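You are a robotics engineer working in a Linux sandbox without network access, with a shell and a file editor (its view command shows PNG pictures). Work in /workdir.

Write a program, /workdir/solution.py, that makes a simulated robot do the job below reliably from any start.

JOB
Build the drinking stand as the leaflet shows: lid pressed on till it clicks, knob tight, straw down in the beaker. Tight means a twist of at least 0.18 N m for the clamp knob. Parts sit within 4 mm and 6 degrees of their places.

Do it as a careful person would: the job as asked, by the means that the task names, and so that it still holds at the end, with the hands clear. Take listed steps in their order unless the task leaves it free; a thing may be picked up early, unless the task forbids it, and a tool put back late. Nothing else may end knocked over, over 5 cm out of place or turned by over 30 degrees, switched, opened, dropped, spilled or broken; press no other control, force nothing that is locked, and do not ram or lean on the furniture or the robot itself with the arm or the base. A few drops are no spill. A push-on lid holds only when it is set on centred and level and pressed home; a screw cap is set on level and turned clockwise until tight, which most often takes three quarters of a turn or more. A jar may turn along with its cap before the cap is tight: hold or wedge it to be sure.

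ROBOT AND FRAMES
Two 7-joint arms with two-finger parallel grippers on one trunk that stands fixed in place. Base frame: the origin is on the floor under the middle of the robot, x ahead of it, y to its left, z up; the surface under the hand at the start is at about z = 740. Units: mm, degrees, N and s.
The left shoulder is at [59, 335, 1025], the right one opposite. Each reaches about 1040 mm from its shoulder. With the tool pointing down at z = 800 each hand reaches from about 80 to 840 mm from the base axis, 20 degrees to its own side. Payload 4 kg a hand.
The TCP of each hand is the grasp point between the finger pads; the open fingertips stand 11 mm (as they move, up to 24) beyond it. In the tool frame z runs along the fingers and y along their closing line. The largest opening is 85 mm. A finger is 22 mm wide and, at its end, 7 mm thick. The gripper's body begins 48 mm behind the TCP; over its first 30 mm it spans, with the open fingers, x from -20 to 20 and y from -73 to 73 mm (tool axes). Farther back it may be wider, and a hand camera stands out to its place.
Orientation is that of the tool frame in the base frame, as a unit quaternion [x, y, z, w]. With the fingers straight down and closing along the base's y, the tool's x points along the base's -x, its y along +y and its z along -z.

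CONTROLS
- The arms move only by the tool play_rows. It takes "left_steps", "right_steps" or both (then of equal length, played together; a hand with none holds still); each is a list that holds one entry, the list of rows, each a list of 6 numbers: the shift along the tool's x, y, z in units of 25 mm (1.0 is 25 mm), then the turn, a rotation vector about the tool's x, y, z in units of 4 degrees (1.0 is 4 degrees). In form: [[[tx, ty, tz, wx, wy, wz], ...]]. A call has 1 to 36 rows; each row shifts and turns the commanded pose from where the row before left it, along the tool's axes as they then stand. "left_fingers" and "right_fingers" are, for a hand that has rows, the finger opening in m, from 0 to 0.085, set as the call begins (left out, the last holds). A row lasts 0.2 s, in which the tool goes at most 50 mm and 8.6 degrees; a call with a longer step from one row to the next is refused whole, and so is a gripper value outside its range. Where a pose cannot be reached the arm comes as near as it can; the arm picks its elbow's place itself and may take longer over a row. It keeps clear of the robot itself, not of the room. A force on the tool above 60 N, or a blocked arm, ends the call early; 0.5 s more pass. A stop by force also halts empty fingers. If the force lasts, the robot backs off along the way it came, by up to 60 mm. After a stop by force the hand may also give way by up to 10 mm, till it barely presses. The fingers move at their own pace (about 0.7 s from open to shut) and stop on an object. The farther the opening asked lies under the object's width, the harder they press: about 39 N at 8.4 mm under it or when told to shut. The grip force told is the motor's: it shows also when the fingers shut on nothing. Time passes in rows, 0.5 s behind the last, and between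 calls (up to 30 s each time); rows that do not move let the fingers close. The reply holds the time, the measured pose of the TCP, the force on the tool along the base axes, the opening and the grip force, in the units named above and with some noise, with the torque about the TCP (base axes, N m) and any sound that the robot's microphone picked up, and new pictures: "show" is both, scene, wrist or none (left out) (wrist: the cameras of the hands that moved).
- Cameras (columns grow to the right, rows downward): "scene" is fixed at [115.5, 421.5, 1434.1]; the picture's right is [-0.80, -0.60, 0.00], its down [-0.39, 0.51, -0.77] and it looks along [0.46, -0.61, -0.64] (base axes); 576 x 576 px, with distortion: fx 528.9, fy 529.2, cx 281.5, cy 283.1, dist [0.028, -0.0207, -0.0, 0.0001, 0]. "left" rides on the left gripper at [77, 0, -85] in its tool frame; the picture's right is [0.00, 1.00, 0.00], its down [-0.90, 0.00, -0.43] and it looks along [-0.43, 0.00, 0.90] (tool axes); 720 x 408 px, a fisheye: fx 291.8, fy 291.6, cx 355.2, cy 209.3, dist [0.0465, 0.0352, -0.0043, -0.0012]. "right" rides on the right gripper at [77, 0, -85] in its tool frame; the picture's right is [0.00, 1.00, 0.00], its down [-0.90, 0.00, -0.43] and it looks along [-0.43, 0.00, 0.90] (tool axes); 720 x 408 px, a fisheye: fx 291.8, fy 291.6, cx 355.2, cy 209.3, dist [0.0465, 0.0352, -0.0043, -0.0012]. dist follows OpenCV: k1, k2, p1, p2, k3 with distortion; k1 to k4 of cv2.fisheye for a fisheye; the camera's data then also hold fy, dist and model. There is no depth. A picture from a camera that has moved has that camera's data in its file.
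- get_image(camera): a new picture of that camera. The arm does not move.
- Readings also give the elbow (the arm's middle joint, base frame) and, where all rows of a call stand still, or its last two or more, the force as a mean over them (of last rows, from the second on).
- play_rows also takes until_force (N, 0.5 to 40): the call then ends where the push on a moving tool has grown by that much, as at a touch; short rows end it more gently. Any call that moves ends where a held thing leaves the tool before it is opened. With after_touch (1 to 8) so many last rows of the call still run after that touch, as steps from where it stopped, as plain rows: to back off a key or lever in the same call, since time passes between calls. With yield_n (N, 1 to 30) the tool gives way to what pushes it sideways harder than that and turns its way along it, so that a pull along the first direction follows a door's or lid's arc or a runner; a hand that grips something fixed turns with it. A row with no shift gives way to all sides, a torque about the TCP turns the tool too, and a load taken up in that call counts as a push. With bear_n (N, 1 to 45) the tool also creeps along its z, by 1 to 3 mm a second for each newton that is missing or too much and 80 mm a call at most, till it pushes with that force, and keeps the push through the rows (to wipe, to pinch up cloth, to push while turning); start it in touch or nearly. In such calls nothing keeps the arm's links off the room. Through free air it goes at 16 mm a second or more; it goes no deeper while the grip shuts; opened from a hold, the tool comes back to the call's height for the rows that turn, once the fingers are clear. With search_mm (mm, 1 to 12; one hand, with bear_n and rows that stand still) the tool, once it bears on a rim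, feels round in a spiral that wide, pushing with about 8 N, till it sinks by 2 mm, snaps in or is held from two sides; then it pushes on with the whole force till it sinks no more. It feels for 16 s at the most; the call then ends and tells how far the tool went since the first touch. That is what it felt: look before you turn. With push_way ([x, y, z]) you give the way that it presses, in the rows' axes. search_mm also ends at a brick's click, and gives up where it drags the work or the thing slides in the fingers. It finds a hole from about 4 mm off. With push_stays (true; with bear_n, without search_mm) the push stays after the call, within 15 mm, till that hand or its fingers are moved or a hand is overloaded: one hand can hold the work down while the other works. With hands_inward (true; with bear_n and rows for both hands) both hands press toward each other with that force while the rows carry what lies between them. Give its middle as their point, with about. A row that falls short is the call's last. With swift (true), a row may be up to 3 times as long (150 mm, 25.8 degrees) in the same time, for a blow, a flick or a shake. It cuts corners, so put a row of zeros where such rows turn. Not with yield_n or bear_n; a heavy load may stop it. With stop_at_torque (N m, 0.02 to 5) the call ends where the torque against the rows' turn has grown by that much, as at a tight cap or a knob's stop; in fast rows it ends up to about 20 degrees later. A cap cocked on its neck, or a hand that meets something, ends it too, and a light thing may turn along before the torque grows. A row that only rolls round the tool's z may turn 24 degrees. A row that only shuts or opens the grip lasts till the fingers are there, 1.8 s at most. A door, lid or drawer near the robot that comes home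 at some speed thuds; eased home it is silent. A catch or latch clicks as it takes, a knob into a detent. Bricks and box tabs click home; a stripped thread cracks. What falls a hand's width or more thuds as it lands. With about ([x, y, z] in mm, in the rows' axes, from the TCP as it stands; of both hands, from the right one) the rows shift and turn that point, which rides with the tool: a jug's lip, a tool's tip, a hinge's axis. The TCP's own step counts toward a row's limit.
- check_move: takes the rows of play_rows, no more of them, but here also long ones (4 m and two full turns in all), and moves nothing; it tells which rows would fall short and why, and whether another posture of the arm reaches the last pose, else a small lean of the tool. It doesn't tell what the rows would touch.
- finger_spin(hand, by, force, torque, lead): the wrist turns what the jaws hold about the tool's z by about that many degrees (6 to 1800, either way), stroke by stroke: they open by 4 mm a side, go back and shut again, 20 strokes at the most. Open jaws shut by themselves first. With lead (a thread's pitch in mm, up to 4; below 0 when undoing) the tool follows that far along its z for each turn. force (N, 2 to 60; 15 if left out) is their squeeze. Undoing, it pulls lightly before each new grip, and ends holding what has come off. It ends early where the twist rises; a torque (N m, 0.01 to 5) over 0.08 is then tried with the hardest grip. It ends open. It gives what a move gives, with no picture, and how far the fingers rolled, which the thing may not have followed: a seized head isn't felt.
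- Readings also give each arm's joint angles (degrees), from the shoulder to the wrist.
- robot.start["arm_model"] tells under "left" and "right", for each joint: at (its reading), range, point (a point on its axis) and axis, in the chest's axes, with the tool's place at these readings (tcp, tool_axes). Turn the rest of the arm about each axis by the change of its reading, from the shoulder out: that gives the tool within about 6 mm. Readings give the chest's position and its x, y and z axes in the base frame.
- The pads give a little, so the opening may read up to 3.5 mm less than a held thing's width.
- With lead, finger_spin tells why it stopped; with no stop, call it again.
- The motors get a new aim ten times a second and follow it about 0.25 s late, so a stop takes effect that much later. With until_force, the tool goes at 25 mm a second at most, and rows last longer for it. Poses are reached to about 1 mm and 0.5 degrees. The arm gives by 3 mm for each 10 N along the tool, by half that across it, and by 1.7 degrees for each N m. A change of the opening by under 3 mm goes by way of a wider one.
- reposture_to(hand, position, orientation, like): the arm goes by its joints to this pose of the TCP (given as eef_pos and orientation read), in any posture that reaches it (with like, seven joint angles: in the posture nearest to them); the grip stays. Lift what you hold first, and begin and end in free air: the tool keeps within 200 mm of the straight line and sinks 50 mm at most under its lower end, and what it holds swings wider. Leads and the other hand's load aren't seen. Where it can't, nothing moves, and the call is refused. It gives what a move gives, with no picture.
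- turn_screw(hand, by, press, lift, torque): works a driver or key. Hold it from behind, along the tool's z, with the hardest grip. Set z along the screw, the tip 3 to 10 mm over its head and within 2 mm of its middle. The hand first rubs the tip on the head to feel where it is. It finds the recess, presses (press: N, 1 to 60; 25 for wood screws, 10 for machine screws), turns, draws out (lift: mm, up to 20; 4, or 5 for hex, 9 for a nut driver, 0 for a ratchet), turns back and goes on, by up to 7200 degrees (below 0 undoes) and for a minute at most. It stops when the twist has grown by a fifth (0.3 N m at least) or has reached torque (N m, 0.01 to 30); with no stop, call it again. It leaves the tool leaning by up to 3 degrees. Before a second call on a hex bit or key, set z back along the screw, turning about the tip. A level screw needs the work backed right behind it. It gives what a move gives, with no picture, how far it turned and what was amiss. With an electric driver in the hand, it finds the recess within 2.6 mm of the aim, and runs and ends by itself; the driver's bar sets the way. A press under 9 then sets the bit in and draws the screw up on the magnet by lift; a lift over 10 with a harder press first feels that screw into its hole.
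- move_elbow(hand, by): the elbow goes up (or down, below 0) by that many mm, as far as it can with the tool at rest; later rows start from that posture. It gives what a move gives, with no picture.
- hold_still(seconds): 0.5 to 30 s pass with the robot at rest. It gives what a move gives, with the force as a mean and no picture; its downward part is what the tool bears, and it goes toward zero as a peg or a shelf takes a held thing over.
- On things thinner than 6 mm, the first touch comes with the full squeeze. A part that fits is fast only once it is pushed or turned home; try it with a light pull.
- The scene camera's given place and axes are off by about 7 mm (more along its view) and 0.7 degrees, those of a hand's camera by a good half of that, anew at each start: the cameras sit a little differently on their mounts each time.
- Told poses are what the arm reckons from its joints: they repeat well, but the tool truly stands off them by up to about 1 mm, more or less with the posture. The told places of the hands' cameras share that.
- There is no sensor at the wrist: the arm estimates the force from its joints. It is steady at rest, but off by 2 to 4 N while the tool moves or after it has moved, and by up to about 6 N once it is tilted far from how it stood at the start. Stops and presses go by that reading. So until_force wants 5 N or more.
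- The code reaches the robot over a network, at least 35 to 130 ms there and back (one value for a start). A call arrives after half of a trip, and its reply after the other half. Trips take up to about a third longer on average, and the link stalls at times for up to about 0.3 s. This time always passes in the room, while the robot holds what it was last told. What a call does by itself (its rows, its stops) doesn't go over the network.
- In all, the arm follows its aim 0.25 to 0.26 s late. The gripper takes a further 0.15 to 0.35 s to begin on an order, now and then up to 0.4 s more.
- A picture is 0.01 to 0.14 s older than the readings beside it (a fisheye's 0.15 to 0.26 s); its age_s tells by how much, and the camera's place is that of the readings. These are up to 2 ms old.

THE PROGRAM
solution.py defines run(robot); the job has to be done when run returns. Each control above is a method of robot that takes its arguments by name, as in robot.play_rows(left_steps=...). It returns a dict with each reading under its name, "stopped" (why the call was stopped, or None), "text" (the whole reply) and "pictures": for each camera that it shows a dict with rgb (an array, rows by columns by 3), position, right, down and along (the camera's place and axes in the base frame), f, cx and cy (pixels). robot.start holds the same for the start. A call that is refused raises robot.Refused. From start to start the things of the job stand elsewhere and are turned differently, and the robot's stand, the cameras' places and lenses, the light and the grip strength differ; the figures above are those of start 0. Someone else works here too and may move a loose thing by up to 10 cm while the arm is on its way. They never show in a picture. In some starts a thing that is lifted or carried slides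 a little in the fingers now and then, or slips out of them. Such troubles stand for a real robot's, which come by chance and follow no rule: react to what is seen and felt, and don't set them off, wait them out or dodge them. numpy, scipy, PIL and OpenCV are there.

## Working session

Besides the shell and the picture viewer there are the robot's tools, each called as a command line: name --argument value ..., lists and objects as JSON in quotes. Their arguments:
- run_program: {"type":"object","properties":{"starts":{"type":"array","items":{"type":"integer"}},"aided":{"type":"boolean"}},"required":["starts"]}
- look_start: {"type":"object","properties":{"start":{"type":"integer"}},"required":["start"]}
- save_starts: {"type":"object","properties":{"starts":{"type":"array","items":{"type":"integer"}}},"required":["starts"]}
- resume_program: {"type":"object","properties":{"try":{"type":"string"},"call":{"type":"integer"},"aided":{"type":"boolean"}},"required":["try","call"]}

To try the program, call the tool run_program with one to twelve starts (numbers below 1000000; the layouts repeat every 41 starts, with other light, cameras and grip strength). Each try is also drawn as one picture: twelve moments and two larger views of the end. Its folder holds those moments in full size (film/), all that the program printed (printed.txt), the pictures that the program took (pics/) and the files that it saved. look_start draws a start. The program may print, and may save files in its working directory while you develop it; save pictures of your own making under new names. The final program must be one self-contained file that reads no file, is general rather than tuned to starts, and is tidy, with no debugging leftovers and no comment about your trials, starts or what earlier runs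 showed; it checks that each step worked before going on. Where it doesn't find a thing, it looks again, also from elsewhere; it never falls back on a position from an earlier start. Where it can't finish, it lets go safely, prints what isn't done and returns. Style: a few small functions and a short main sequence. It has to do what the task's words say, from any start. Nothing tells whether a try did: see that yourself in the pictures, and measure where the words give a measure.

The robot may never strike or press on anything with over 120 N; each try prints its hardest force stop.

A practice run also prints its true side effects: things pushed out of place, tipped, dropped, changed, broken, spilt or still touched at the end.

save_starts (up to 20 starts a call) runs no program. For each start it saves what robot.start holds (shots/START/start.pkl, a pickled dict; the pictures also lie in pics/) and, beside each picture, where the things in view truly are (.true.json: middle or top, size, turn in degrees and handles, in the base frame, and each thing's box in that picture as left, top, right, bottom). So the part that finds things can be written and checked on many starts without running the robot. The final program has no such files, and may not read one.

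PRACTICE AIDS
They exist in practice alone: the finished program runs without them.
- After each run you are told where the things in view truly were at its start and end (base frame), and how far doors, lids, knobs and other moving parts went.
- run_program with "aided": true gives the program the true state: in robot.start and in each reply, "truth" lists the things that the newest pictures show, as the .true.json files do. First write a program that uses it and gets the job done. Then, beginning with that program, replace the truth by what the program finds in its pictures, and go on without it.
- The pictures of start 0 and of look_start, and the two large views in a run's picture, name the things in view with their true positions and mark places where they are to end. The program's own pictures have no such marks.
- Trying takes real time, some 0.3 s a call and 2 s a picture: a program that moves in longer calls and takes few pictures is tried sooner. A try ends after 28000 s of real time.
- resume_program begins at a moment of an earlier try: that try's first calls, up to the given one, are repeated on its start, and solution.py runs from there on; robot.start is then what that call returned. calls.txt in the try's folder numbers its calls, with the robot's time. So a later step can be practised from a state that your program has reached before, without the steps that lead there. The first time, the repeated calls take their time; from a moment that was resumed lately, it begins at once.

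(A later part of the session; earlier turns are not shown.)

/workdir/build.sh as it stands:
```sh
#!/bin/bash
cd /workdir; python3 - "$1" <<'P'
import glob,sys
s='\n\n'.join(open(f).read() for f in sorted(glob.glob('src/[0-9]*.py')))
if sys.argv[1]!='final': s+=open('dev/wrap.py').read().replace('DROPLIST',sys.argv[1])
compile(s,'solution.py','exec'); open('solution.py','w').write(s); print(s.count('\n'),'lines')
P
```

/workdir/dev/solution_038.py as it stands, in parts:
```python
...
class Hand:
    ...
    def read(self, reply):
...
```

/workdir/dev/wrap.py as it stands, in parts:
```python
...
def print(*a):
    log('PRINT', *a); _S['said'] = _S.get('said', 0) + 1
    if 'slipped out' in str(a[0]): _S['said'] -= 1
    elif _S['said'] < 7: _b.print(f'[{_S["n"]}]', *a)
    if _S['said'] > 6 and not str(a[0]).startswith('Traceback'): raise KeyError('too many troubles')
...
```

resume_program --try "038_start40" --call 310 --aided true

```text
start 40: the program ran to its end; ended at 733 s after 27 calls; force stops 0; side effects: none; picture: runs/039_start40/film.png
truly, at the start (base frame, mm): square post middle [550.0, -258.0, 831.0], turned -51.0 degrees; beaker ring middle [363.0, 112.0, 748.0], turned -141.0 degrees; spacer tube middle [564.0, 196.0, 790.0], turned -120.0 degrees; slim beaker middle [463.0, 280.0, 796.0], turned -148.0 degrees; straw guide middle [334.0, -456.0, 748.0], turned -50.0 degrees; steel straw middle [593.0, -312.0, 857.0], turned -51.0 degrees; beaker lid middle [559.0, 324.0, 752.0], turned 90.0 degrees; clamp knob middle [597.0, -452.0, 752.0], turned 133.0 degrees; parts block middle [569.0, -282.0, 755.0], turned -51.0 degrees; stand base middle [510.0, -40.0, 759.0], turned -90.0 degrees; leaflet middle [770.0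, 93.0, 873.0], turned -98.0 degrees
truly, at the end (base frame, mm): square post middle [510.0, 10.0, 839.0], turned -91.0 degrees; beaker ring middle [510.0, -39.0, 792.0], turned -90.0 degrees; spacer tube middle [510.0, 10.0, 850.0], turned 178.0 degrees; slim beaker middle [510.0, -69.0, 808.0], turned -176.0 degrees; straw guide middle [509.0, -27.0, 908.0], turned -92.0 degrees; steel straw middle [509.0, -69.0, 868.0], turned -29.0 degrees; beaker lid middle [510.0, -69.0, 870.0], turned 50.0 degrees; clamp knob middle [510.0, 10.0, 928.0], turned 144.0 degrees; stand base middle [510.0, -40.0, 759.0], turned -90.0 degrees; leaflet middle [770.0, 93.0, 873.0], turned -98.0 degrees; parts block middle [569.0, -282.0, 755.0], turned -51.0 degrees
knob before ([510.0, 10.0, 928.0], 146.0) post ([510.0, 10.0, 839.0], -90.0)
1 deg, twist 0.02 knob 145.0 post -91.0
2 deg, twist 0.06 knob 144.0 post -92.0
3 deg, twist 0.26 knob 144.0 post -93.0
4 deg, twist 0.34 knob 143.0 post -93.0
```

```bash
cd /workdir; cp dev/solution_038.py solution.py; python3 - <<'E'
import cv2,numpy as np
N=['210_left','221_left','242_left','266_left','291_left','315_left','333_left','197_left']
I=[cv2.putText(cv2.resize(cv2.imread(f'runs/038_start37/pics/{n}.png')[130:408,210:510],None,fx=1.2,fy=1.2),n,(5,20),0,.6,(0,0,255),2) for n in N]
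cv2.imwrite('/tmp/m.png',np.vstack([np.hstack(I[i:i+4]) for i in range(0,8,4)]))
E
./build.sh
```

```text
1328 lines
```

View /tmp/m.png

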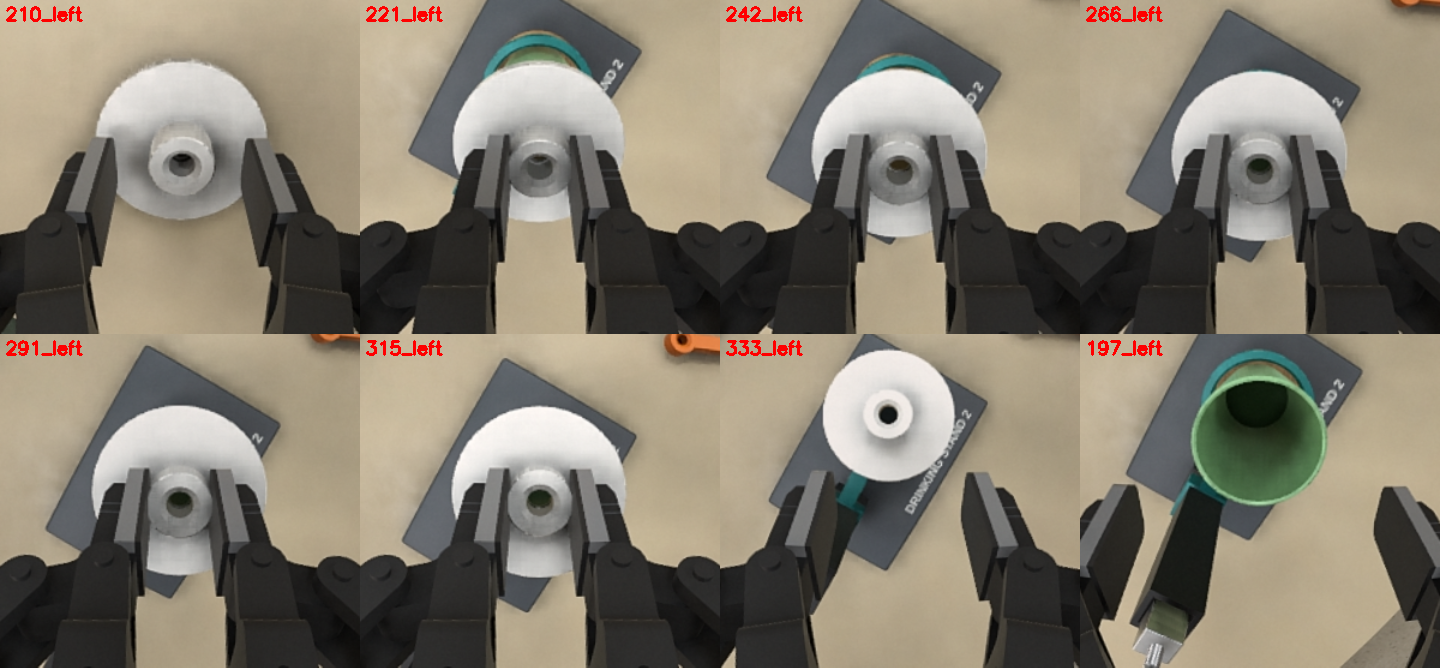

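run_program --starts '[37]' --aided true

```text
start 37: the program ran to its end; ended at 692 s after 307 calls; force stops 0; side effects: none; picture: runs/040_start37/film.png
truly, at the start (base frame, mm): square post middle [669.0, -230.0, 831.0], turned -74.0 degrees; beaker ring middle [465.0, 62.0, 748.0], turned -63.0 degrees; spacer tube middle [722.0, 102.0, 790.0], turned -68.0 degrees; slim beaker middle [603.0, 187.0, 796.0], turned -54.0 degrees; straw guide middle [521.0, -178.0, 748.0], turned 27.0 degrees; steel straw middle [686.0, -296.0, 857.0], turned -74.0 degrees; beaker lid middle [666.0, 472.0, 752.0], turned 120.0 degrees; clamp knob middle [704.0, -122.0, 752.0], turned -115.0 degrees; stand base middle [610.0, 10.0, 759.0], turned -90.0 degrees; parts block middle [677.0, -259.0, 755.0], turned -74.0 degrees
truly, at the end (base frame, mm): square post middle [610.0, 60.0, 839.0], turned 90.0 degrees; beaker ring middle [611.0, 11.0, 792.0], turned -89.0 degrees; spacer tube middle [610.0, 60.0, 850.0], turned -90.0 degrees; slim beaker middle [610.0, -20.0, 808.0], turned -91.0 degrees; straw guide middle [610.0, 23.0, 908.0], turned -91.0 degrees; steel straw middle [610.0, -19.0, 869.0], turned -59.0 degrees; beaker lid middle [610.0, -20.0, 870.0], turned 63.0 degrees; clamp knob middle [610.0, 60.0, 928.0], turned -136.0 degrees
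po-0.1 ri-0.5 sp0.3 be-0.4 li1.6 gu0.1 kn0.7 st0.7 | cpu 39
```

```bash
cd /workdir; cat > solution.py <<'E'
import numpy as np
from scipy.spatial.transform import Rotation as R
def run(robot):
    r=robot.start; s='left'
    def p(t,r): print(t,r[s+'_eef_pos'],r[s+'_opening'],r[s+'_grip_force'],r[s+'_wrist_force'],(r.get('stopped') or '')[:30],'snap' in r.get('text',''),[(t.get('centre'),t.get('tilt')) for t in r.get('truth') or [] if t['name'] in('slim beaker','beaker lid')])
    p('start',r); M=R.from_quat(r[s+'_orientation']).as_matrix(); print(M.round(2).tolist())
    up=lambda d:(M.T@[0,0,d/25]).tolist()+[0,0,0]
    for i in range(13):
        r=robot.play_rows(left_steps=[[up(-2/3)]*3],show='wrist'); p('dn',r)
E
```

```text
(no output)
```

resume_program --try "038_start37" --call 190 --aided true

```text
start 37: the program ran to its end; ended at 342 s after 13 calls; force stops 0; side effects: ds lid is still touched; ds lid does not stay where it was left; picture: runs/041_start37/film.png
truly, at the start (base frame, mm): square post middle [669.0, -230.0, 831.0], turned -74.0 degrees; beaker ring middle [465.0, 62.0, 748.0], turned -63.0 degrees; spacer tube middle [722.0, 102.0, 790.0], turned -68.0 degrees; slim beaker middle [603.0, 187.0, 796.0], turned -54.0 degrees; straw guide middle [521.0, -178.0, 748.0], turned 27.0 degrees; steel straw middle [686.0, -296.0, 857.0], turned -74.0 degrees; beaker lid middle [666.0, 472.0, 752.0], turned 120.0 degrees; clamp knob middle [704.0, -122.0, 752.0], turned -115.0 degrees; stand base middle [610.0, 10.0, 759.0], turned -90.0 degrees; parts block middle [677.0, -259.0, 755.0], turned -74.0 degrees
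truly, at the end (base frame, mm): square post middle [610.0, 60.0, 839.0], turned 90.0 degrees; beaker ring middle [610.0, 11.0, 792.0], turned -90.0 degrees; spacer tube middle [610.0, 60.0, 850.0], turned -90.0 degrees; slim beaker middle [611.0, -19.0, 808.0], turned -84.0 degrees; straw guide middle [521.0, -178.0, 748.0], turned 27.0 degrees; steel straw middle [686.0, -296.0, 857.0], turned -74.0 degrees; beaker lid middle [614.0, -23.0, 873.0], turned 84.0 degrees; clamp knob middle [704.0, -122.0, 752.0], turned -115.0 degrees; stand base middle [610.0, 10.0, 759.0], turned -90.0 degrees; leaflet middle [889.0, 41.0, 873.0], turned -90.0 degrees; parts block middle [677.0, -259.0, 755.0], turned -74.0 degrees
start [610.1, -19.4, 902.3] 20.7 25.6 [-0.3, 1.1, 1.9] stopped in row 3 (left hand):  False [([609.0, -16.0, 808.0], 0), ([612.0, -21.0, 875.0], 7)]
[[0.49, -0.87, 0.09], [-0.85, -0.5, -0.16], [0.18, 0.0, -0.98]]
dn [609.9, -18.5, 901.2] 20.7 25.7 [1.6, 0.0, 2.0]  False [([609.0, -16.0, 808.0], 0), ([611.0, -20.0, 874.0], 8)]
dn [609.7, -18.6, 901.1] 20.7 25.7 [1.3, 1.1, 5.5]  False [([609.0, -17.0, 808.0], 0), ([611.0, -20.0, 874.0], 8)]
dn [610.1, -18.8, 900.9] 20.7 25.8 [0.2, 1.8, 8.8]  False [([609.0, -17.0, 808.0], 0), ([611.0, -20.0, 874.0], 8)]
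dn [610.2, -19.0, 900.7] 20.7 25.7 [-1.4, 1.2, 11.2]  False [([610.0, -17.0, 808.0], 0), ([612.0, -21.0, 873.0], 9)]
dn [610.6, -19.5, 900.4] 20.7 25.6 [-1.6, 1.5, 13.6]  False [([610.0, -17.0, 808.0], 0), ([612.0, -21.0, 873.0], 9)]
dn [610.8, -19.8, 900.3] 20.7 25.4 [0.7, 1.6, 14.2]  False [([610.0, -17.0, 808.0], 0), ([612.0, -21.0, 873.0], 9)]
dn [611.2, -20.1, 900.3] 20.7 25.2 [-1.2, 2.4, 17.8]  False [([610.0, -18.0, 808.0], 0), ([612.0, -22.0, 873.0], 9)]
dn [611.6, -20.4, 900.2] 20.7 25.6 [-2.3, 3.2, 21.3]  False [([610.0, -18.0, 808.0], 1), ([613.0, -22.0, 873.0], 10)]
dn [611.8, -20.7, 900.3] 20.7 25.7 [-2.0, 3.9, 21.4]  False [([610.0, -18.0, 808.0], 1), ([613.0, -22.0, 873.0], 10)]
dn [612.6, -20.9, 899.6] 20.7 25.6 [-1.2, 3.6, 23.2]  False [([611.0, -18.0, 808.0], 1), ([614.0, -23.0, 873.0], 10)]
dn [612.4, -20.9, 897.5] 20.7 25.4 [-1.7, 2.9, 22.6]  False [([611.0, -18.0, 808.0], 1), ([613.0, -22.0, 873.0], 9)]
dn [612.4, -21.1, 897.4] 20.7 26.2 [-0.8, 2.0, 25.3]  False [([611.0, -19.0, 808.0], 1), ([613.0, -23.0, 873.0], 9)]
dn [612.4, -21.2, 897.4] 20.7 25.2 [-1.2, 2.9, 28.9]  False [([611.0, -19.0, 808.0], 1), ([614.0, -23.0, 873.0], 9)]
```

```bash
cd /workdir; cp dev/solution_038.py solution.py
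```

```text
(no output)
```

```bash
cd /workdir; cmp solution.py dev/solution_038.py && echo same
```

```text
same
```

run_program --starts '[103,104,105,108,123,124,126,127,130,132,135,136]' --aided false

```text
start 103: the program ran to its end; ended at 750 s after 334 calls; force stops 0; side effects: none; picture: runs/042_start103/film.png
truly, at the start (base frame, mm): square post middle [752.0, -213.0, 831.0], turned -96.0 degrees; beaker ring middle [602.0, 289.0, 748.0], turned 169.0 degrees; spacer tube middle [639.0, 187.0, 790.0], turned -58.0 degrees; slim beaker middle [798.0, 152.0, 796.0], turned 180.0 degrees; straw guide middle [605.0, -268.0, 748.0], turned 15.0 degrees; steel straw middle [744.0, -281.0, 857.0], turned -96.0 degrees; beaker lid middle [756.0, 409.0, 752.0], turned -39.0 degrees; clamp knob middle [522.0, -31.0, 752.0], turned 116.0 degrees; parts block middle [749.0, -243.0, 755.0], turned -96.0 degrees; stand base middle [660.0, 10.0, 759.0], turned -90.0 degrees
truly, at the end (base frame, mm): square post middle [660.0, 60.0, 839.0], turned -88.0 degrees; beaker ring middle [663.0, 11.0, 792.0], turned -87.0 degrees; spacer tube middle [660.0, 60.0, 850.0], turned 2.0 degrees; slim beaker middle [663.0, -18.0, 808.0], turned -126.0 degrees; straw guide middle [661.0, 23.0, 908.0], turned -88.0 degrees; steel straw middle [662.0, -18.0, 868.0], turned -90.0 degrees; beaker lid middle [663.0, -18.0, 870.0], turned -95.0 degrees; clamp knob middle [660.0, 60.0, 928.0], turned 100.0 degrees

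start 104: the program ran to its end; ended at 745 s after 335 calls; force stops 0; side effects: none; picture: runs/042_start104/film.png
truly, at the start (base frame, mm): square post middle [768.0, -251.0, 831.0], turned -73.0 degrees; beaker ring middle [524.0, 237.0, 748.0], turned 136.0 degrees; spacer tube middle [673.0, 241.0, 790.0], turned -86.0 degrees; slim beaker middle [730.0, 319.0, 796.0], turned 113.0 degrees; straw guide middle [572.0, -243.0, 748.0], turned -71.0 degrees; steel straw middle [787.0, -317.0, 857.0], turned -73.0 degrees; beaker lid middle [649.0, 427.0, 752.0], turned -89.0 degrees; clamp knob middle [544.0, -146.0, 752.0], turned -66.0 degrees; stand base middle [660.0, 10.0, 759.0], turned -90.0 degrees
truly, at the end (base frame, mm): square post middle [660.0, 60.0, 839.0], turned 1.0 degrees; beaker ring middle [662.0, 11.0, 792.0], turned -88.0 degrees; spacer tube middle [660.0, 60.0, 850.0], turned -88.0 degrees; slim beaker middle [661.0, -18.0, 808.0], turned 86.0 degrees; straw guide middle [661.0, 23.0, 908.0], turned -89.0 degrees; steel straw middle [661.0, -18.0, 868.0], turned -60.0 degrees; beaker lid middle [661.0, -18.0, 870.0], turned -135.0 degrees; clamp knob middle [660.0, 60.0, 928.0], turned -58.0 degrees

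start 105: the program ran to its end; ended at 1918 s after 976 calls; force stops 0; side effects: none; picture: runs/042_start105/film.png
truly, at the start (base frame, mm): square post middle [627.0, -257.0, 831.0], turned -107.0 degrees; beaker ring middle [484.0, 237.0, 748.0], turned -65.0 degrees; spacer tube middle [613.0, 162.0, 790.0], turned -88.0 degrees; slim beaker middle [451.0, -7.0, 796.0], turned 125.0 degrees; straw guide middle [714.0, -201.0, 748.0], turned 84.0 degrees; steel straw middle [606.0, -321.0, 857.0], turned -107.0 degrees; beaker lid middle [546.0, 436.0, 752.0], turned -92.0 degrees; clamp knob middle [471.0, -157.0, 752.0], turned -19.0 degrees; stand base middle [610.0, 10.0, 759.0], turned -90.0 degrees
truly, at the end (base frame, mm): square post middle [610.0, 60.0, 839.0], turned 2.0 degrees; beaker ring middle [612.0, 11.0, 792.0], turned -87.0 degrees; spacer tube middle [610.0, 60.0, 850.0], turned -178.0 degrees; slim beaker middle [612.0, -18.0, 808.0], turned 128.0 degrees; straw guide middle [611.0, 23.0, 908.0], turned -88.0 degrees; steel straw middle [-21.0, -188.0, 51.0], turned 84.0 degrees; beaker lid middle [612.0, -18.0, 870.0], turned -132.0 degrees; clamp knob middle [610.0, 60.0, 928.0], turned -60.0 degrees
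Trouble: the straw slipped out.
Trouble: the straw is not to be seen.
Trouble: the straw is not to be seen.
Trouble: the straw is not to be seen.
Trouble: the straw is not to be seen.
Trouble: the straw is not to be seen.
Trouble: the straw is not to be seen.
Trouble: the straw is not to be seen.
Trouble: the straw is not to be seen.
Trouble: the straw is not to be seen.
Trouble: the straw is not to be seen.
Trouble: the straw is not to be seen.
Trouble: the straw is not to be seen.
Trouble: the straw is not to be seen.
Not done: fitting the straw, and the steps after it.

start 108: the program ran to its end; ended at 729 s after 336 calls; force stops 0; side effects: none; picture: runs/042_start108/film.png
truly, at the start (base frame, mm): square post middle [747.0, -272.0, 831.0], turned -114.0 degrees; beaker ring middle [494.0, 262.0, 748.0], turned 134.0 degrees; spacer tube middle [611.0, 87.0, 790.0], turned -115.0 degrees; slim beaker middle [648.0, 342.0, 796.0], turned 4.0 degrees; straw guide middle [466.0, -300.0, 748.0], turned 179.0 degrees; steel straw middle [718.0, -333.0, 857.0], turned -114.0 degrees; beaker lid middle [577.0, 469.0, 752.0], turned -64.0 degrees; clamp knob middle [537.0, -500.0, 752.0], turned 169.0 degrees; parts block middle [734.0, -299.0, 755.0], turned -114.0 degrees; stand base middle [610.0, -40.0, 759.0], turned -90.0 degrees
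truly, at the end (base frame, mm): square post middle [610.0, 9.0, 839.0], turned -90.0 degrees; beaker ring middle [612.0, -40.0, 792.0], turned -88.0 degrees; spacer tube middle [610.0, 10.0, 850.0], turned -179.0 degrees; slim beaker middle [611.0, -69.0, 808.0], turned -24.0 degrees; straw guide middle [610.0, -28.0, 908.0], turned -90.0 degrees; steel straw middle [610.0, -69.0, 869.0], turned -92.0 degrees; beaker lid middle [611.0, -69.0, 870.0], turned -121.0 degrees; clamp knob middle [610.0, 9.0, 928.0], turned -178.0 degrees

start 123: the program ran to its end; ended at 668 s after 308 calls; force stops 0; side effects: none; picture: runs/042_start123/film.png
truly, at the start (base frame, mm): square post middle [503.0, -294.0, 831.0], turned -66.0 degrees; beaker ring middle [421.0, 22.0, 748.0], turned 82.0 degrees; spacer tube middle [593.0, 42.0, 790.0], turned -64.0 degrees; slim beaker middle [595.0, 109.0, 796.0], turned 5.0 degrees; straw guide middle [693.0, -42.0, 748.0], turned 100.0 degrees; steel straw middle [530.0, -356.0, 857.0], turned -66.0 degrees; beaker lid middle [525.0, 200.0, 752.0], turned 89.0 degrees; clamp knob middle [411.0, -212.0, 752.0], turned -178.0 degrees; parts block middle [515.0, -321.0, 755.0], turned -66.0 degrees; stand base middle [560.0, -140.0, 759.0], turned -90.0 degrees
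truly, at the end (base frame, mm): square post middle [560.0, -90.0, 839.0], turned -90.0 degrees; beaker ring middle [561.0, -139.0, 792.0], turned -89.0 degrees; spacer tube middle [560.0, -90.0, 850.0], turned -89.0 degrees; slim beaker middle [559.0, -169.0, 808.0], turned -18.0 degrees; straw guide middle [561.0, -127.0, 908.0], turned -90.0 degrees; steel straw middle [560.0, -168.0, 868.0], turned -60.0 degrees; beaker lid middle [559.0, -169.0, 870.0], turned 92.0 degrees; clamp knob middle [560.0, -90.0, 928.0], turned 161.0 degrees; parts block middle [515.0, -321.0, 755.0], turned -66.0 degrees; tomato pizza slice middle [470.0, 720.0, 763.0], turned -87.0 degrees

start 124: the program ran to its end; ended at 768 s after 346 calls; force stops 0; side effects: none; picture: runs/042_start124/film.png
truly, at the start (base frame, mm): square post middle [509.0, -208.0, 831.0], turned -75.0 degrees; beaker ring middle [404.0, 115.0, 748.0], turned -4.0 degrees; spacer tube middle [535.0, 92.0, 790.0], turned -117.0 degrees; slim beaker middle [659.0, 229.0, 796.0], turned 79.0 degrees; straw guide middle [649.0, 4.0, 748.0], turned 63.0 degrees; steel straw middle [526.0, -274.0, 857.0], turned -75.0 degrees; beaker lid middle [397.0, 223.0, 752.0], turned 66.0 degrees; clamp knob middle [342.0, -200.0, 752.0], turned 67.0 degrees; parts block middle [517.0, -237.0, 755.0], turned -75.0 degrees; stand base middle [510.0, -40.0, 759.0], turned -90.0 degrees; leaflet middle [819.0, -7.0, 873.0], turned -90.0 degrees
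truly, at the end (base frame, mm): square post middle [510.0, 10.0, 839.0], turned -90.0 degrees; beaker ring middle [511.0, -39.0, 792.0], turned -89.0 degrees; spacer tube middle [511.0, 10.0, 850.0], turned -90.0 degrees; slim beaker middle [510.0, -68.0, 808.0], turned 45.0 degrees; straw guide middle [510.0, -27.0, 908.0], turned -90.0 degrees; steel straw middle [509.0, -68.0, 869.0], turned -60.0 degrees; beaker lid middle [510.0, -68.0, 870.0], turned 62.0 degrees; clamp knob middle [510.0, 10.0, 928.0], turned 58.0 degrees; parts block middle [517.0, -237.0, 755.0], turned -75.0 degrees
Trouble: the hand met something at the ring.

start 126: the program ran to its end; ended at 680 s after 309 calls; force stops 0; side effects: none; picture: runs/042_start126/film.png
truly, at the start (base frame, mm): square post middle [519.0, -320.0, 831.0], turned -67.0 degrees; beaker ring middle [369.0, 9.0, 748.0], turned -127.0 degrees; spacer tube middle [470.0, 57.0, 790.0], turned -108.0 degrees; slim beaker middle [331.0, 142.0, 796.0], turned -114.0 degrees; straw guide middle [363.0, -158.0, 748.0], turned 21.0 degrees; steel straw middle [544.0, -382.0, 857.0], turned -67.0 degrees; beaker lid middle [601.0, 102.0, 752.0], turned -92.0 degrees; clamp knob middle [384.0, -592.0, 752.0], turned 67.0 degrees; parts block middle [530.0, -347.0, 755.0], turned -67.0 degrees; stand base middle [510.0, -140.0, 759.0], turned -90.0 degrees; leaflet middle [783.0, -191.0, 873.0], turned -89.0 degrees
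truly, at the end (base frame, mm): square post middle [510.0, -90.0, 839.0], turned -89.0 degrees; beaker ring middle [512.0, -139.0, 792.0], turned -88.0 degrees; spacer tube middle [510.0, -90.0, 850.0], turned -88.0 degrees; slim beaker middle [511.0, -169.0, 808.0], turned -132.0 degrees; straw guide middle [511.0, -127.0, 908.0], turned -89.0 degrees; steel straw middle [511.0, -168.0, 868.0], turned -29.0 degrees; beaker lid middle [511.0, -169.0, 870.0], turned -95.0 degrees; clamp knob middle [510.0, -90.0, 928.0], turned 103.0 degrees; parts block middle [530.0, -347.0, 755.0], turned -67.0 degrees; tomato pizza slice middle [420.0, 720.0, 763.0], turned -87.0 degrees; serving board middle [470.0, 720.0, 746.0], turned -90.0 degrees

start 127: the program ran to its end; ended at 694 s after 312 calls; force stops 0; side effects: none; picture: runs/042_start127/film.png
truly, at the start (base frame, mm): square post middle [684.0, -369.0, 831.0], turned -113.0 degrees; beaker ring middle [613.0, 107.0, 748.0], turned -153.0 degrees; spacer tube middle [592.0, -73.0, 790.0], turned -91.0 degrees; slim beaker middle [753.0, 142.0, 796.0], turned 144.0 degrees; straw guide middle [468.0, -318.0, 748.0], turned -180.0 degrees; steel straw middle [656.0, -431.0, 857.0], turned -113.0 degrees; beaker lid middle [488.0, -25.0, 752.0], turned -151.0 degrees; clamp knob middle [406.0, -554.0, 752.0], turned 174.0 degrees; parts block middle [672.0, -396.0, 755.0], turned -113.0 degrees; stand base middle [610.0, -190.0, 759.0], turned -90.0 degrees
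truly, at the end (base frame, mm): square post middle [610.0, -140.0, 839.0], turned -178.0 degrees; beaker ring middle [612.0, -189.0, 792.0], turned -88.0 degrees; spacer tube middle [610.0, -140.0, 850.0], turned 1.0 degrees; slim beaker middle [610.0, -218.0, 808.0], turned 113.0 degrees; straw guide middle [611.0, -177.0, 908.0], turned -89.0 degrees; steel straw middle [611.0, -218.0, 869.0], turned -119.0 degrees; beaker lid middle [610.0, -218.0, 870.0], turned 180.0 degrees; clamp knob middle [610.0, -140.0, 928.0], turned 167.0 degrees; tomato pizza slice middle [520.0, 670.0, 763.0], turned -87.0 degrees

start 130: the program ran to its end; ended at 682 s after 308 calls; force stops 0; side effects: none; picture: runs/042_start130/film.png
truly, at the start (base frame, mm): square post middle [698.0, -343.0, 831.0], turned -85.0 degrees; beaker ring middle [530.0, 62.0, 748.0], turned 89.0 degrees; spacer tube middle [630.0, 52.0, 790.0], turned -106.0 degrees; slim beaker middle [499.0, 207.0, 796.0], turned -39.0 degrees; straw guide middle [554.0, -406.0, 748.0], turned 54.0 degrees; steel straw middle [703.0, -411.0, 857.0], turned -85.0 degrees; beaker lid middle [741.0, 160.0, 752.0], turned 27.0 degrees; clamp knob middle [601.0, -492.0, 752.0], turned 95.0 degrees; stand base middle [660.0, -190.0, 759.0], turned -90.0 degrees; parts block middle [700.0, -373.0, 755.0], turned -85.0 degrees
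truly, at the end (base frame, mm): square post middle [660.0, -140.0, 839.0], turned -179.0 degrees; beaker ring middle [662.0, -189.0, 792.0], turned -88.0 degrees; spacer tube middle [660.0, -140.0, 850.0], turned -179.0 degrees; slim beaker middle [660.0, -218.0, 808.0], turned -45.0 degrees; straw guide middle [661.0, -177.0, 908.0], turned -89.0 degrees; steel straw middle [661.0, -218.0, 869.0], turned -91.0 degrees; beaker lid middle [660.0, -218.0, 870.0], turned 20.0 degrees; clamp knob middle [660.0, -140.0, 928.0], turned 72.0 degrees

start 132: the program ran to its end; ended at 824 s after 376 calls; force stops 0; side effects: none; picture: runs/042_start132/film.png
truly, at the start (base frame, mm): square post middle [679.0, -377.0, 831.0], turned -91.0 degrees; beaker ring middle [523.0, 39.0, 748.0], turned 66.0 degrees; spacer tube middle [721.0, -34.0, 790.0], turned -59.0 degrees; slim beaker middle [647.0, -21.0, 796.0], turned 24.0 degrees; straw guide middle [504.0, -269.0, 748.0], turned -179.0 degrees; steel straw middle [677.0, -445.0, 857.0], turned -91.0 degrees; beaker lid middle [505.0, 184.0, 752.0], turned -18.0 degrees; clamp knob middle [666.0, -599.0, 752.0], turned -116.0 degrees; parts block middle [678.0, -407.0, 755.0], turned -91.0 degrees; stand base middle [660.0, -190.0, 759.0], turned -90.0 degrees
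truly, at the end (base frame, mm): square post middle [660.0, -140.0, 839.0], turned -179.0 degrees; beaker ring middle [662.0, -189.0, 792.0], turned -88.0 degrees; spacer tube middle [660.0, -140.0, 850.0], turned -89.0 degrees; slim beaker middle [661.0, -217.0, 808.0], turned 39.0 degrees; straw guide middle [660.0, -177.0, 908.0], turned -90.0 degrees; steel straw middle [661.0, -218.0, 869.0], turned -88.0 degrees; beaker lid middle [661.0, -217.0, 870.0], turned -44.0 degrees; clamp knob middle [660.0, -140.0, 928.0], turned -108.0 degrees; tomato pizza slice middle [570.0, 670.0, 763.0], turned -87.0 degrees
Trouble: the ring is not where it was.

start 135: the program ran to its end; ended at 739 s after 335 calls; force stops 0; side effects: none; picture: runs/042_start135/film.png
truly, at the start (base frame, mm): square post middle [705.0, -246.0, 831.0], turned -96.0 degrees; beaker ring middle [538.0, 190.0, 748.0], turned 87.0 degrees; spacer tube middle [746.0, 180.0, 790.0], turned -104.0 degrees; slim beaker middle [635.0, 321.0, 796.0], turned -1.0 degrees; straw guide middle [463.0, -15.0, 748.0], turned -145.0 degrees; steel straw middle [697.0, -314.0, 857.0], turned -96.0 degrees; beaker lid middle [399.0, 186.0, 752.0], turned -75.0 degrees; clamp knob middle [423.0, -378.0, 752.0], turned -113.0 degrees; stand base middle [610.0, 10.0, 759.0], turned -90.0 degrees; parts block middle [702.0, -276.0, 755.0], turned -96.0 degrees
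truly, at the end (base frame, mm): square post middle [610.0, 60.0, 839.0], turned 0.0 degrees; beaker ring middle [612.0, 11.0, 792.0], turned -88.0 degrees; spacer tube middle [610.0, 60.0, 850.0], turned -179.0 degrees; slim beaker middle [611.0, -18.0, 808.0], turned -31.0 degrees; straw guide middle [610.0, 23.0, 908.0], turned -90.0 degrees; steel straw middle [611.0, -18.0, 868.0], turned -60.0 degrees; beaker lid middle [611.0, -18.0, 870.0], turned -95.0 degrees; clamp knob middle [610.0, 60.0, 928.0], turned -162.0 degrees

start 136: the program ran to its end; ended at 801 s after 379 calls; force stops 0; side effects: none; picture: runs/042_start136/film.png
truly, at the start (base frame, mm): square post middle [731.0, -228.0, 831.0], turned -95.0 degrees; beaker ring middle [578.0, 315.0, 748.0], turned -35.0 degrees; spacer tube middle [596.0, 57.0, 790.0], turned -52.0 degrees; slim beaker middle [429.0, 145.0, 796.0], turned 117.0 degrees; straw guide middle [460.0, -522.0, 748.0], turned -9.0 degrees; steel straw middle [724.0, -295.0, 857.0], turned -95.0 degrees; beaker lid middle [593.0, 161.0, 752.0], turned -159.0 degrees; clamp knob middle [557.0, -539.0, 752.0], turned -131.0 degrees; stand base middle [610.0, -90.0, 759.0], turned -90.0 degrees; parts block middle [728.0, -257.0, 755.0], turned -95.0 degrees
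truly, at the end (base frame, mm): square post middle [610.0, -40.0, 839.0], turned -89.0 degrees; beaker ring middle [611.0, -89.0, 792.0], turned -89.0 degrees; spacer tube middle [610.0, -40.0, 850.0], turned 1.0 degrees; slim beaker middle [609.0, -118.0, 808.0], turned 90.0 degrees; straw guide middle [611.0, -77.0, 908.0], turned -89.0 degrees; steel straw middle [610.0, -118.0, 869.0], turned -89.0 degrees; beaker lid middle [609.0, -118.0, 870.0], turned 165.0 degrees; clamp knob middle [610.0, -40.0, 928.0], turned -121.0 degrees
Trouble: the guide is not where it was.
```

```bash
cd /workdir; awk '$1>278 && $1<330' runs/042_start105/calls.txt | awk '{printf "%s:%s:%s ", $1, $2, substr($4,1,4)}'; echo; ls runs/042_start105/pics | grep png | sed -n '55,80p' | tr '\n' ' '; ls runs/042_start105/film
```

```text
279:659.0:play 280:660.6:play 281:662.4:play 282:662.5:chec 283:664.3:play 284:669.7:repo 285:671.0:chec 286:671.1:chec 287:674.1:play 288:675.3:hold 289:675.4:get_ 290:676.5:play 291:679.7:play 292:680.9:hold 293:681.0:get_ 294:682.0:play 295:684.0:play 296:685.6:play 297:687.1:chec 298:690.2:play 299:691.4:hold 300:693.4:play 301:694.2:play 302:699.2:repo 303:699.4:chec 304:701.3:play 305:702.5:hold 306:702.6:get_ 307:702.8:chec 308:705.3:play 309:706.5:hold 310:706.6:get_ 311:706.8:chec 312:710.2:play 313:711.4:hold 314:711.5:get_ 315:719.0:repo 316:719.1:chec 317:721.0:play 318:722.2:hold 319:722.3:get_ 320:722.5:chec 321:725.5:play 322:726.7:hold 323:726.8:get_ 324:726.9:chec 325:730.0:play 326:731.2:hold 327:731.3:get_ 328:736.7:chec 329:738.1:play 
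280_right.png 287_right.png 290_right.png 297_right.png 304_left.png 330_right.png 334_right.png 347_left.png 351_left.png 356_left.png 361_right.png 365_right.png 369_right.png 377_left.png 381_left.png 385_left.png 390_right.png 394_right.png 398_right.png 404_left.png 408_left.png 412_left.png 417_right.png 421_right.png 425_right.png 431_left.png 00_0s.png
01_51s.png
02_111s.png
03_167s.png
04_239s.png
05_367s.png
06_641s.png
07_988s.png
08_1158s.png
09_1355s.png
10_1666s.png
11_1918s.png
```

```bash
cd /workdir; cat > solution.py <<'E'
import numpy as np
def run(robot):
    r=robot.start
    print(r['right_eef_pos'],r['right_orientation'],r['right_opening'],r['right_grip_force'],r.get('text','')[:400])
    for i in range(8):
        r=robot.get_image(camera='scene'); print(r.get('clock'),[(t.get('centre'),t.get('tilt'),t.get('yaw')) for t in r.get('truth') or [] if t['name']=='steel straw'])
        robot.hold_still(seconds=.5)
E
```

```text
(no output)
```

resume_program --try "042_start105" --call 298 --aided true

```text
start 105: the program ran to its end; ended at 700 s after 16 calls; force stops 0; side effects: none; picture: runs/043_start105/film.png
truly, at the start (base frame, mm): square post middle [627.0, -257.0, 831.0], turned -107.0 degrees; beaker ring middle [484.0, 237.0, 748.0], turned -65.0 degrees; spacer tube middle [613.0, 162.0, 790.0], turned -88.0 degrees; slim beaker middle [451.0, -7.0, 796.0], turned 125.0 degrees; straw guide middle [714.0, -201.0, 748.0], turned 84.0 degrees; steel straw middle [606.0, -321.0, 857.0], turned -107.0 degrees; beaker lid middle [546.0, 436.0, 752.0], turned -92.0 degrees; clamp knob middle [471.0, -157.0, 752.0], turned -19.0 degrees; stand base middle [610.0, 10.0, 759.0], turned -90.0 degrees
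truly, at the end (base frame, mm): square post middle [610.0, 60.0, 839.0], turned 2.0 degrees; beaker ring middle [612.0, 11.0, 792.0], turned -87.0 degrees; spacer tube middle [610.0, 60.0, 850.0], turned -178.0 degrees; slim beaker middle [612.0, -18.0, 808.0], turned 128.0 degrees; straw guide middle [611.0, 23.0, 908.0], turned -88.0 degrees; steel straw middle [-21.0, -188.0, 51.0], turned 84.0 degrees; beaker lid middle [612.0, -18.0, 870.0], turned -132.0 degrees; clamp knob middle [610.0, 60.0, 928.0], turned -60.0 degrees; stand base middle [610.0, 10.0, 759.0], turned -90.0 degrees
[608.0, -42.5, 1153.2] [0.86, 0.481, 0.148, -0.084] 0.0 16.8 clock: 690.2
left_eef_pos: [349.7, 470.5, 1100.1]
left_orientation: [-0.501, 0.866, 0.001, -0.001]
left_wrist_force: [2.0, 0.1, 0.5]
left_ft_torque: [-0.15, 0.3, 0.26]
left_opening: 56.4
left_grip_force: 0.0
left_joint angles: [-88.1, 35.0, -105.9, 93.6, 33.7, 96.2, 102.9]
left_elbow: [54.1, 567.1, 1373.0]
right_eef_pos: [608.0, -42.5, 1153.2]
right_orientation: [0.86, 0.481, 0.148, -0.084]
right_
None [([485.0, -118.0, 745.0], 89, -145.0)]
None [([413.0, -182.0, 744.0], 90, 48.0)]
None [([379.0, -220.0, 743.0], 90, -132.0)]
None [([284.0, -233.0, 475.0], 164, -102.0)]
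None [([-21.0, -188.0, 51.0], 89, 84.0)]
None [([-21.0, -188.0, 51.0], 89, 84.0)]
None [([-21.0, -188.0, 51.0], 89, 84.0)]
None [([-21.0, -188.0, 51.0], 89, 84.0)]
```

```bash
cd /workdir; cp dev/solution_038.py solution.py; d=$(ls -d runs/*_start105 | tail -1); ls $d/pics | grep png; python3 - $d <<'E'
import cv2,numpy as np,glob,sys
F=sorted(glob.glob(sys.argv[1]+'/pics/*scene.png'))[:4]
I=[cv2.imread(f)[:500,60:] for f in F]
cv2.imwrite('/tmp/m.png',np.vstack([np.hstack(I[:2]),np.hstack(I[2:4])]))
E
```

```text
341_scene.png
343_scene.png
345_scene.png
347_scene.png
349_scene.png
351_scene.png
353_scene.png
355_scene.png
```

View /tmp/m.png

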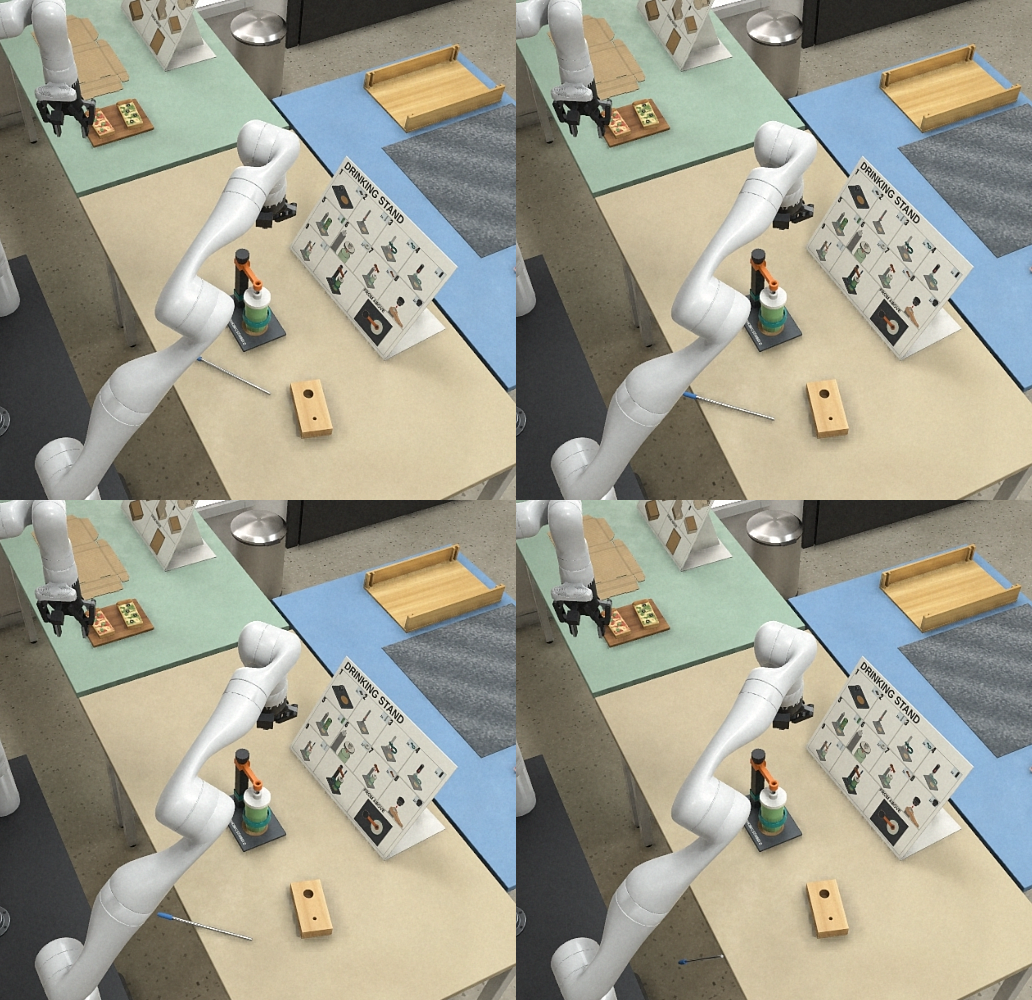

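```bash
cd /workdir && cmp solution.py dev/solution_038.py && echo same && wc -l solution.py && python3 -c "import ast;ast.parse(open('solution.py').read());print('parses')" && grep -nE "open\(|pickle|np\.load|imread|imwrite|truth|np\.save" solution.py; grep -n "print(" solution.py; grep -niE "start [0-9]|trial|earlier run|debug" solution.py; tail -60 solution.py
```

```text
same
1237 solution.py
parses
1223:            print(f'Trouble: {trouble}.')
1234:            print(f'Not done: {name}, and the steps after it.')
1237:        print('Not done: clearing the hands.')
            raise Trouble('the hand met something at the knob')
        if hand.spin(720, .35):
            return True
    return False


def put_back(bench, hand):
    """Returns the held thing to where it came from."""
    thing = hand.held
    (pose, carrier), thing.origin = thing.origin, None
    put(bench, Move(0, hand, inv(hand.hold), hand.width, None, pose, 30))
    thing.carrier = carrier


def let_go(hand):
    """Opens the fingers; what they still hold, if only by a thin end, is first set down on whatever is under it."""
    hand.settle()
    hand.way_out = hand.pose
    if hand.opening > 2:
        hand.shift(frame(z=TABLE - hand.pose[2, 3]) @ hand.pose, until_force=1.5 * TOUCH)
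    if hand.held:
        hand.held.lose(hand.pose @ hand.hold)
    hand.held = None
    hand.withdraw()


def clear_hands(bench):
    """Gets the hands out from among the things, empties them and parks them."""
    for hand in bench.hands:
        hand.withdraw()
        if hand.held and hand.held.origin:
            put_back(bench, hand)
        elif hand.held or hand.squeeze > 10:
            let_go(hand)
    bench.park()


def insist(bench, step):
    """Tries a step, each time from clear hands, until it tells that it is done."""
    for attempt in range(14):
        try:
            clear_hands(bench)
            if step(attempt):
                return True
        except Trouble as trouble:
            print(f'Trouble: {trouble}.')
    return False


def run(robot):
    bench = Bench(robot)
    steps = [('finding the parts', bench.first_survey)]
    steps += [(f'fitting the {part.name}', partial(assemble, bench, part)) for part in bench.parts]
    steps.insert(-1, ('tightening the knob', partial(tighten, bench)))
    for name, step in steps:
        if not insist(bench, step):
            print(f'Not done: {name}, and the steps after it.')
            break
    if not insist(bench, lambda attempt: True):
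        print('Not done: clearing the hands.')
```

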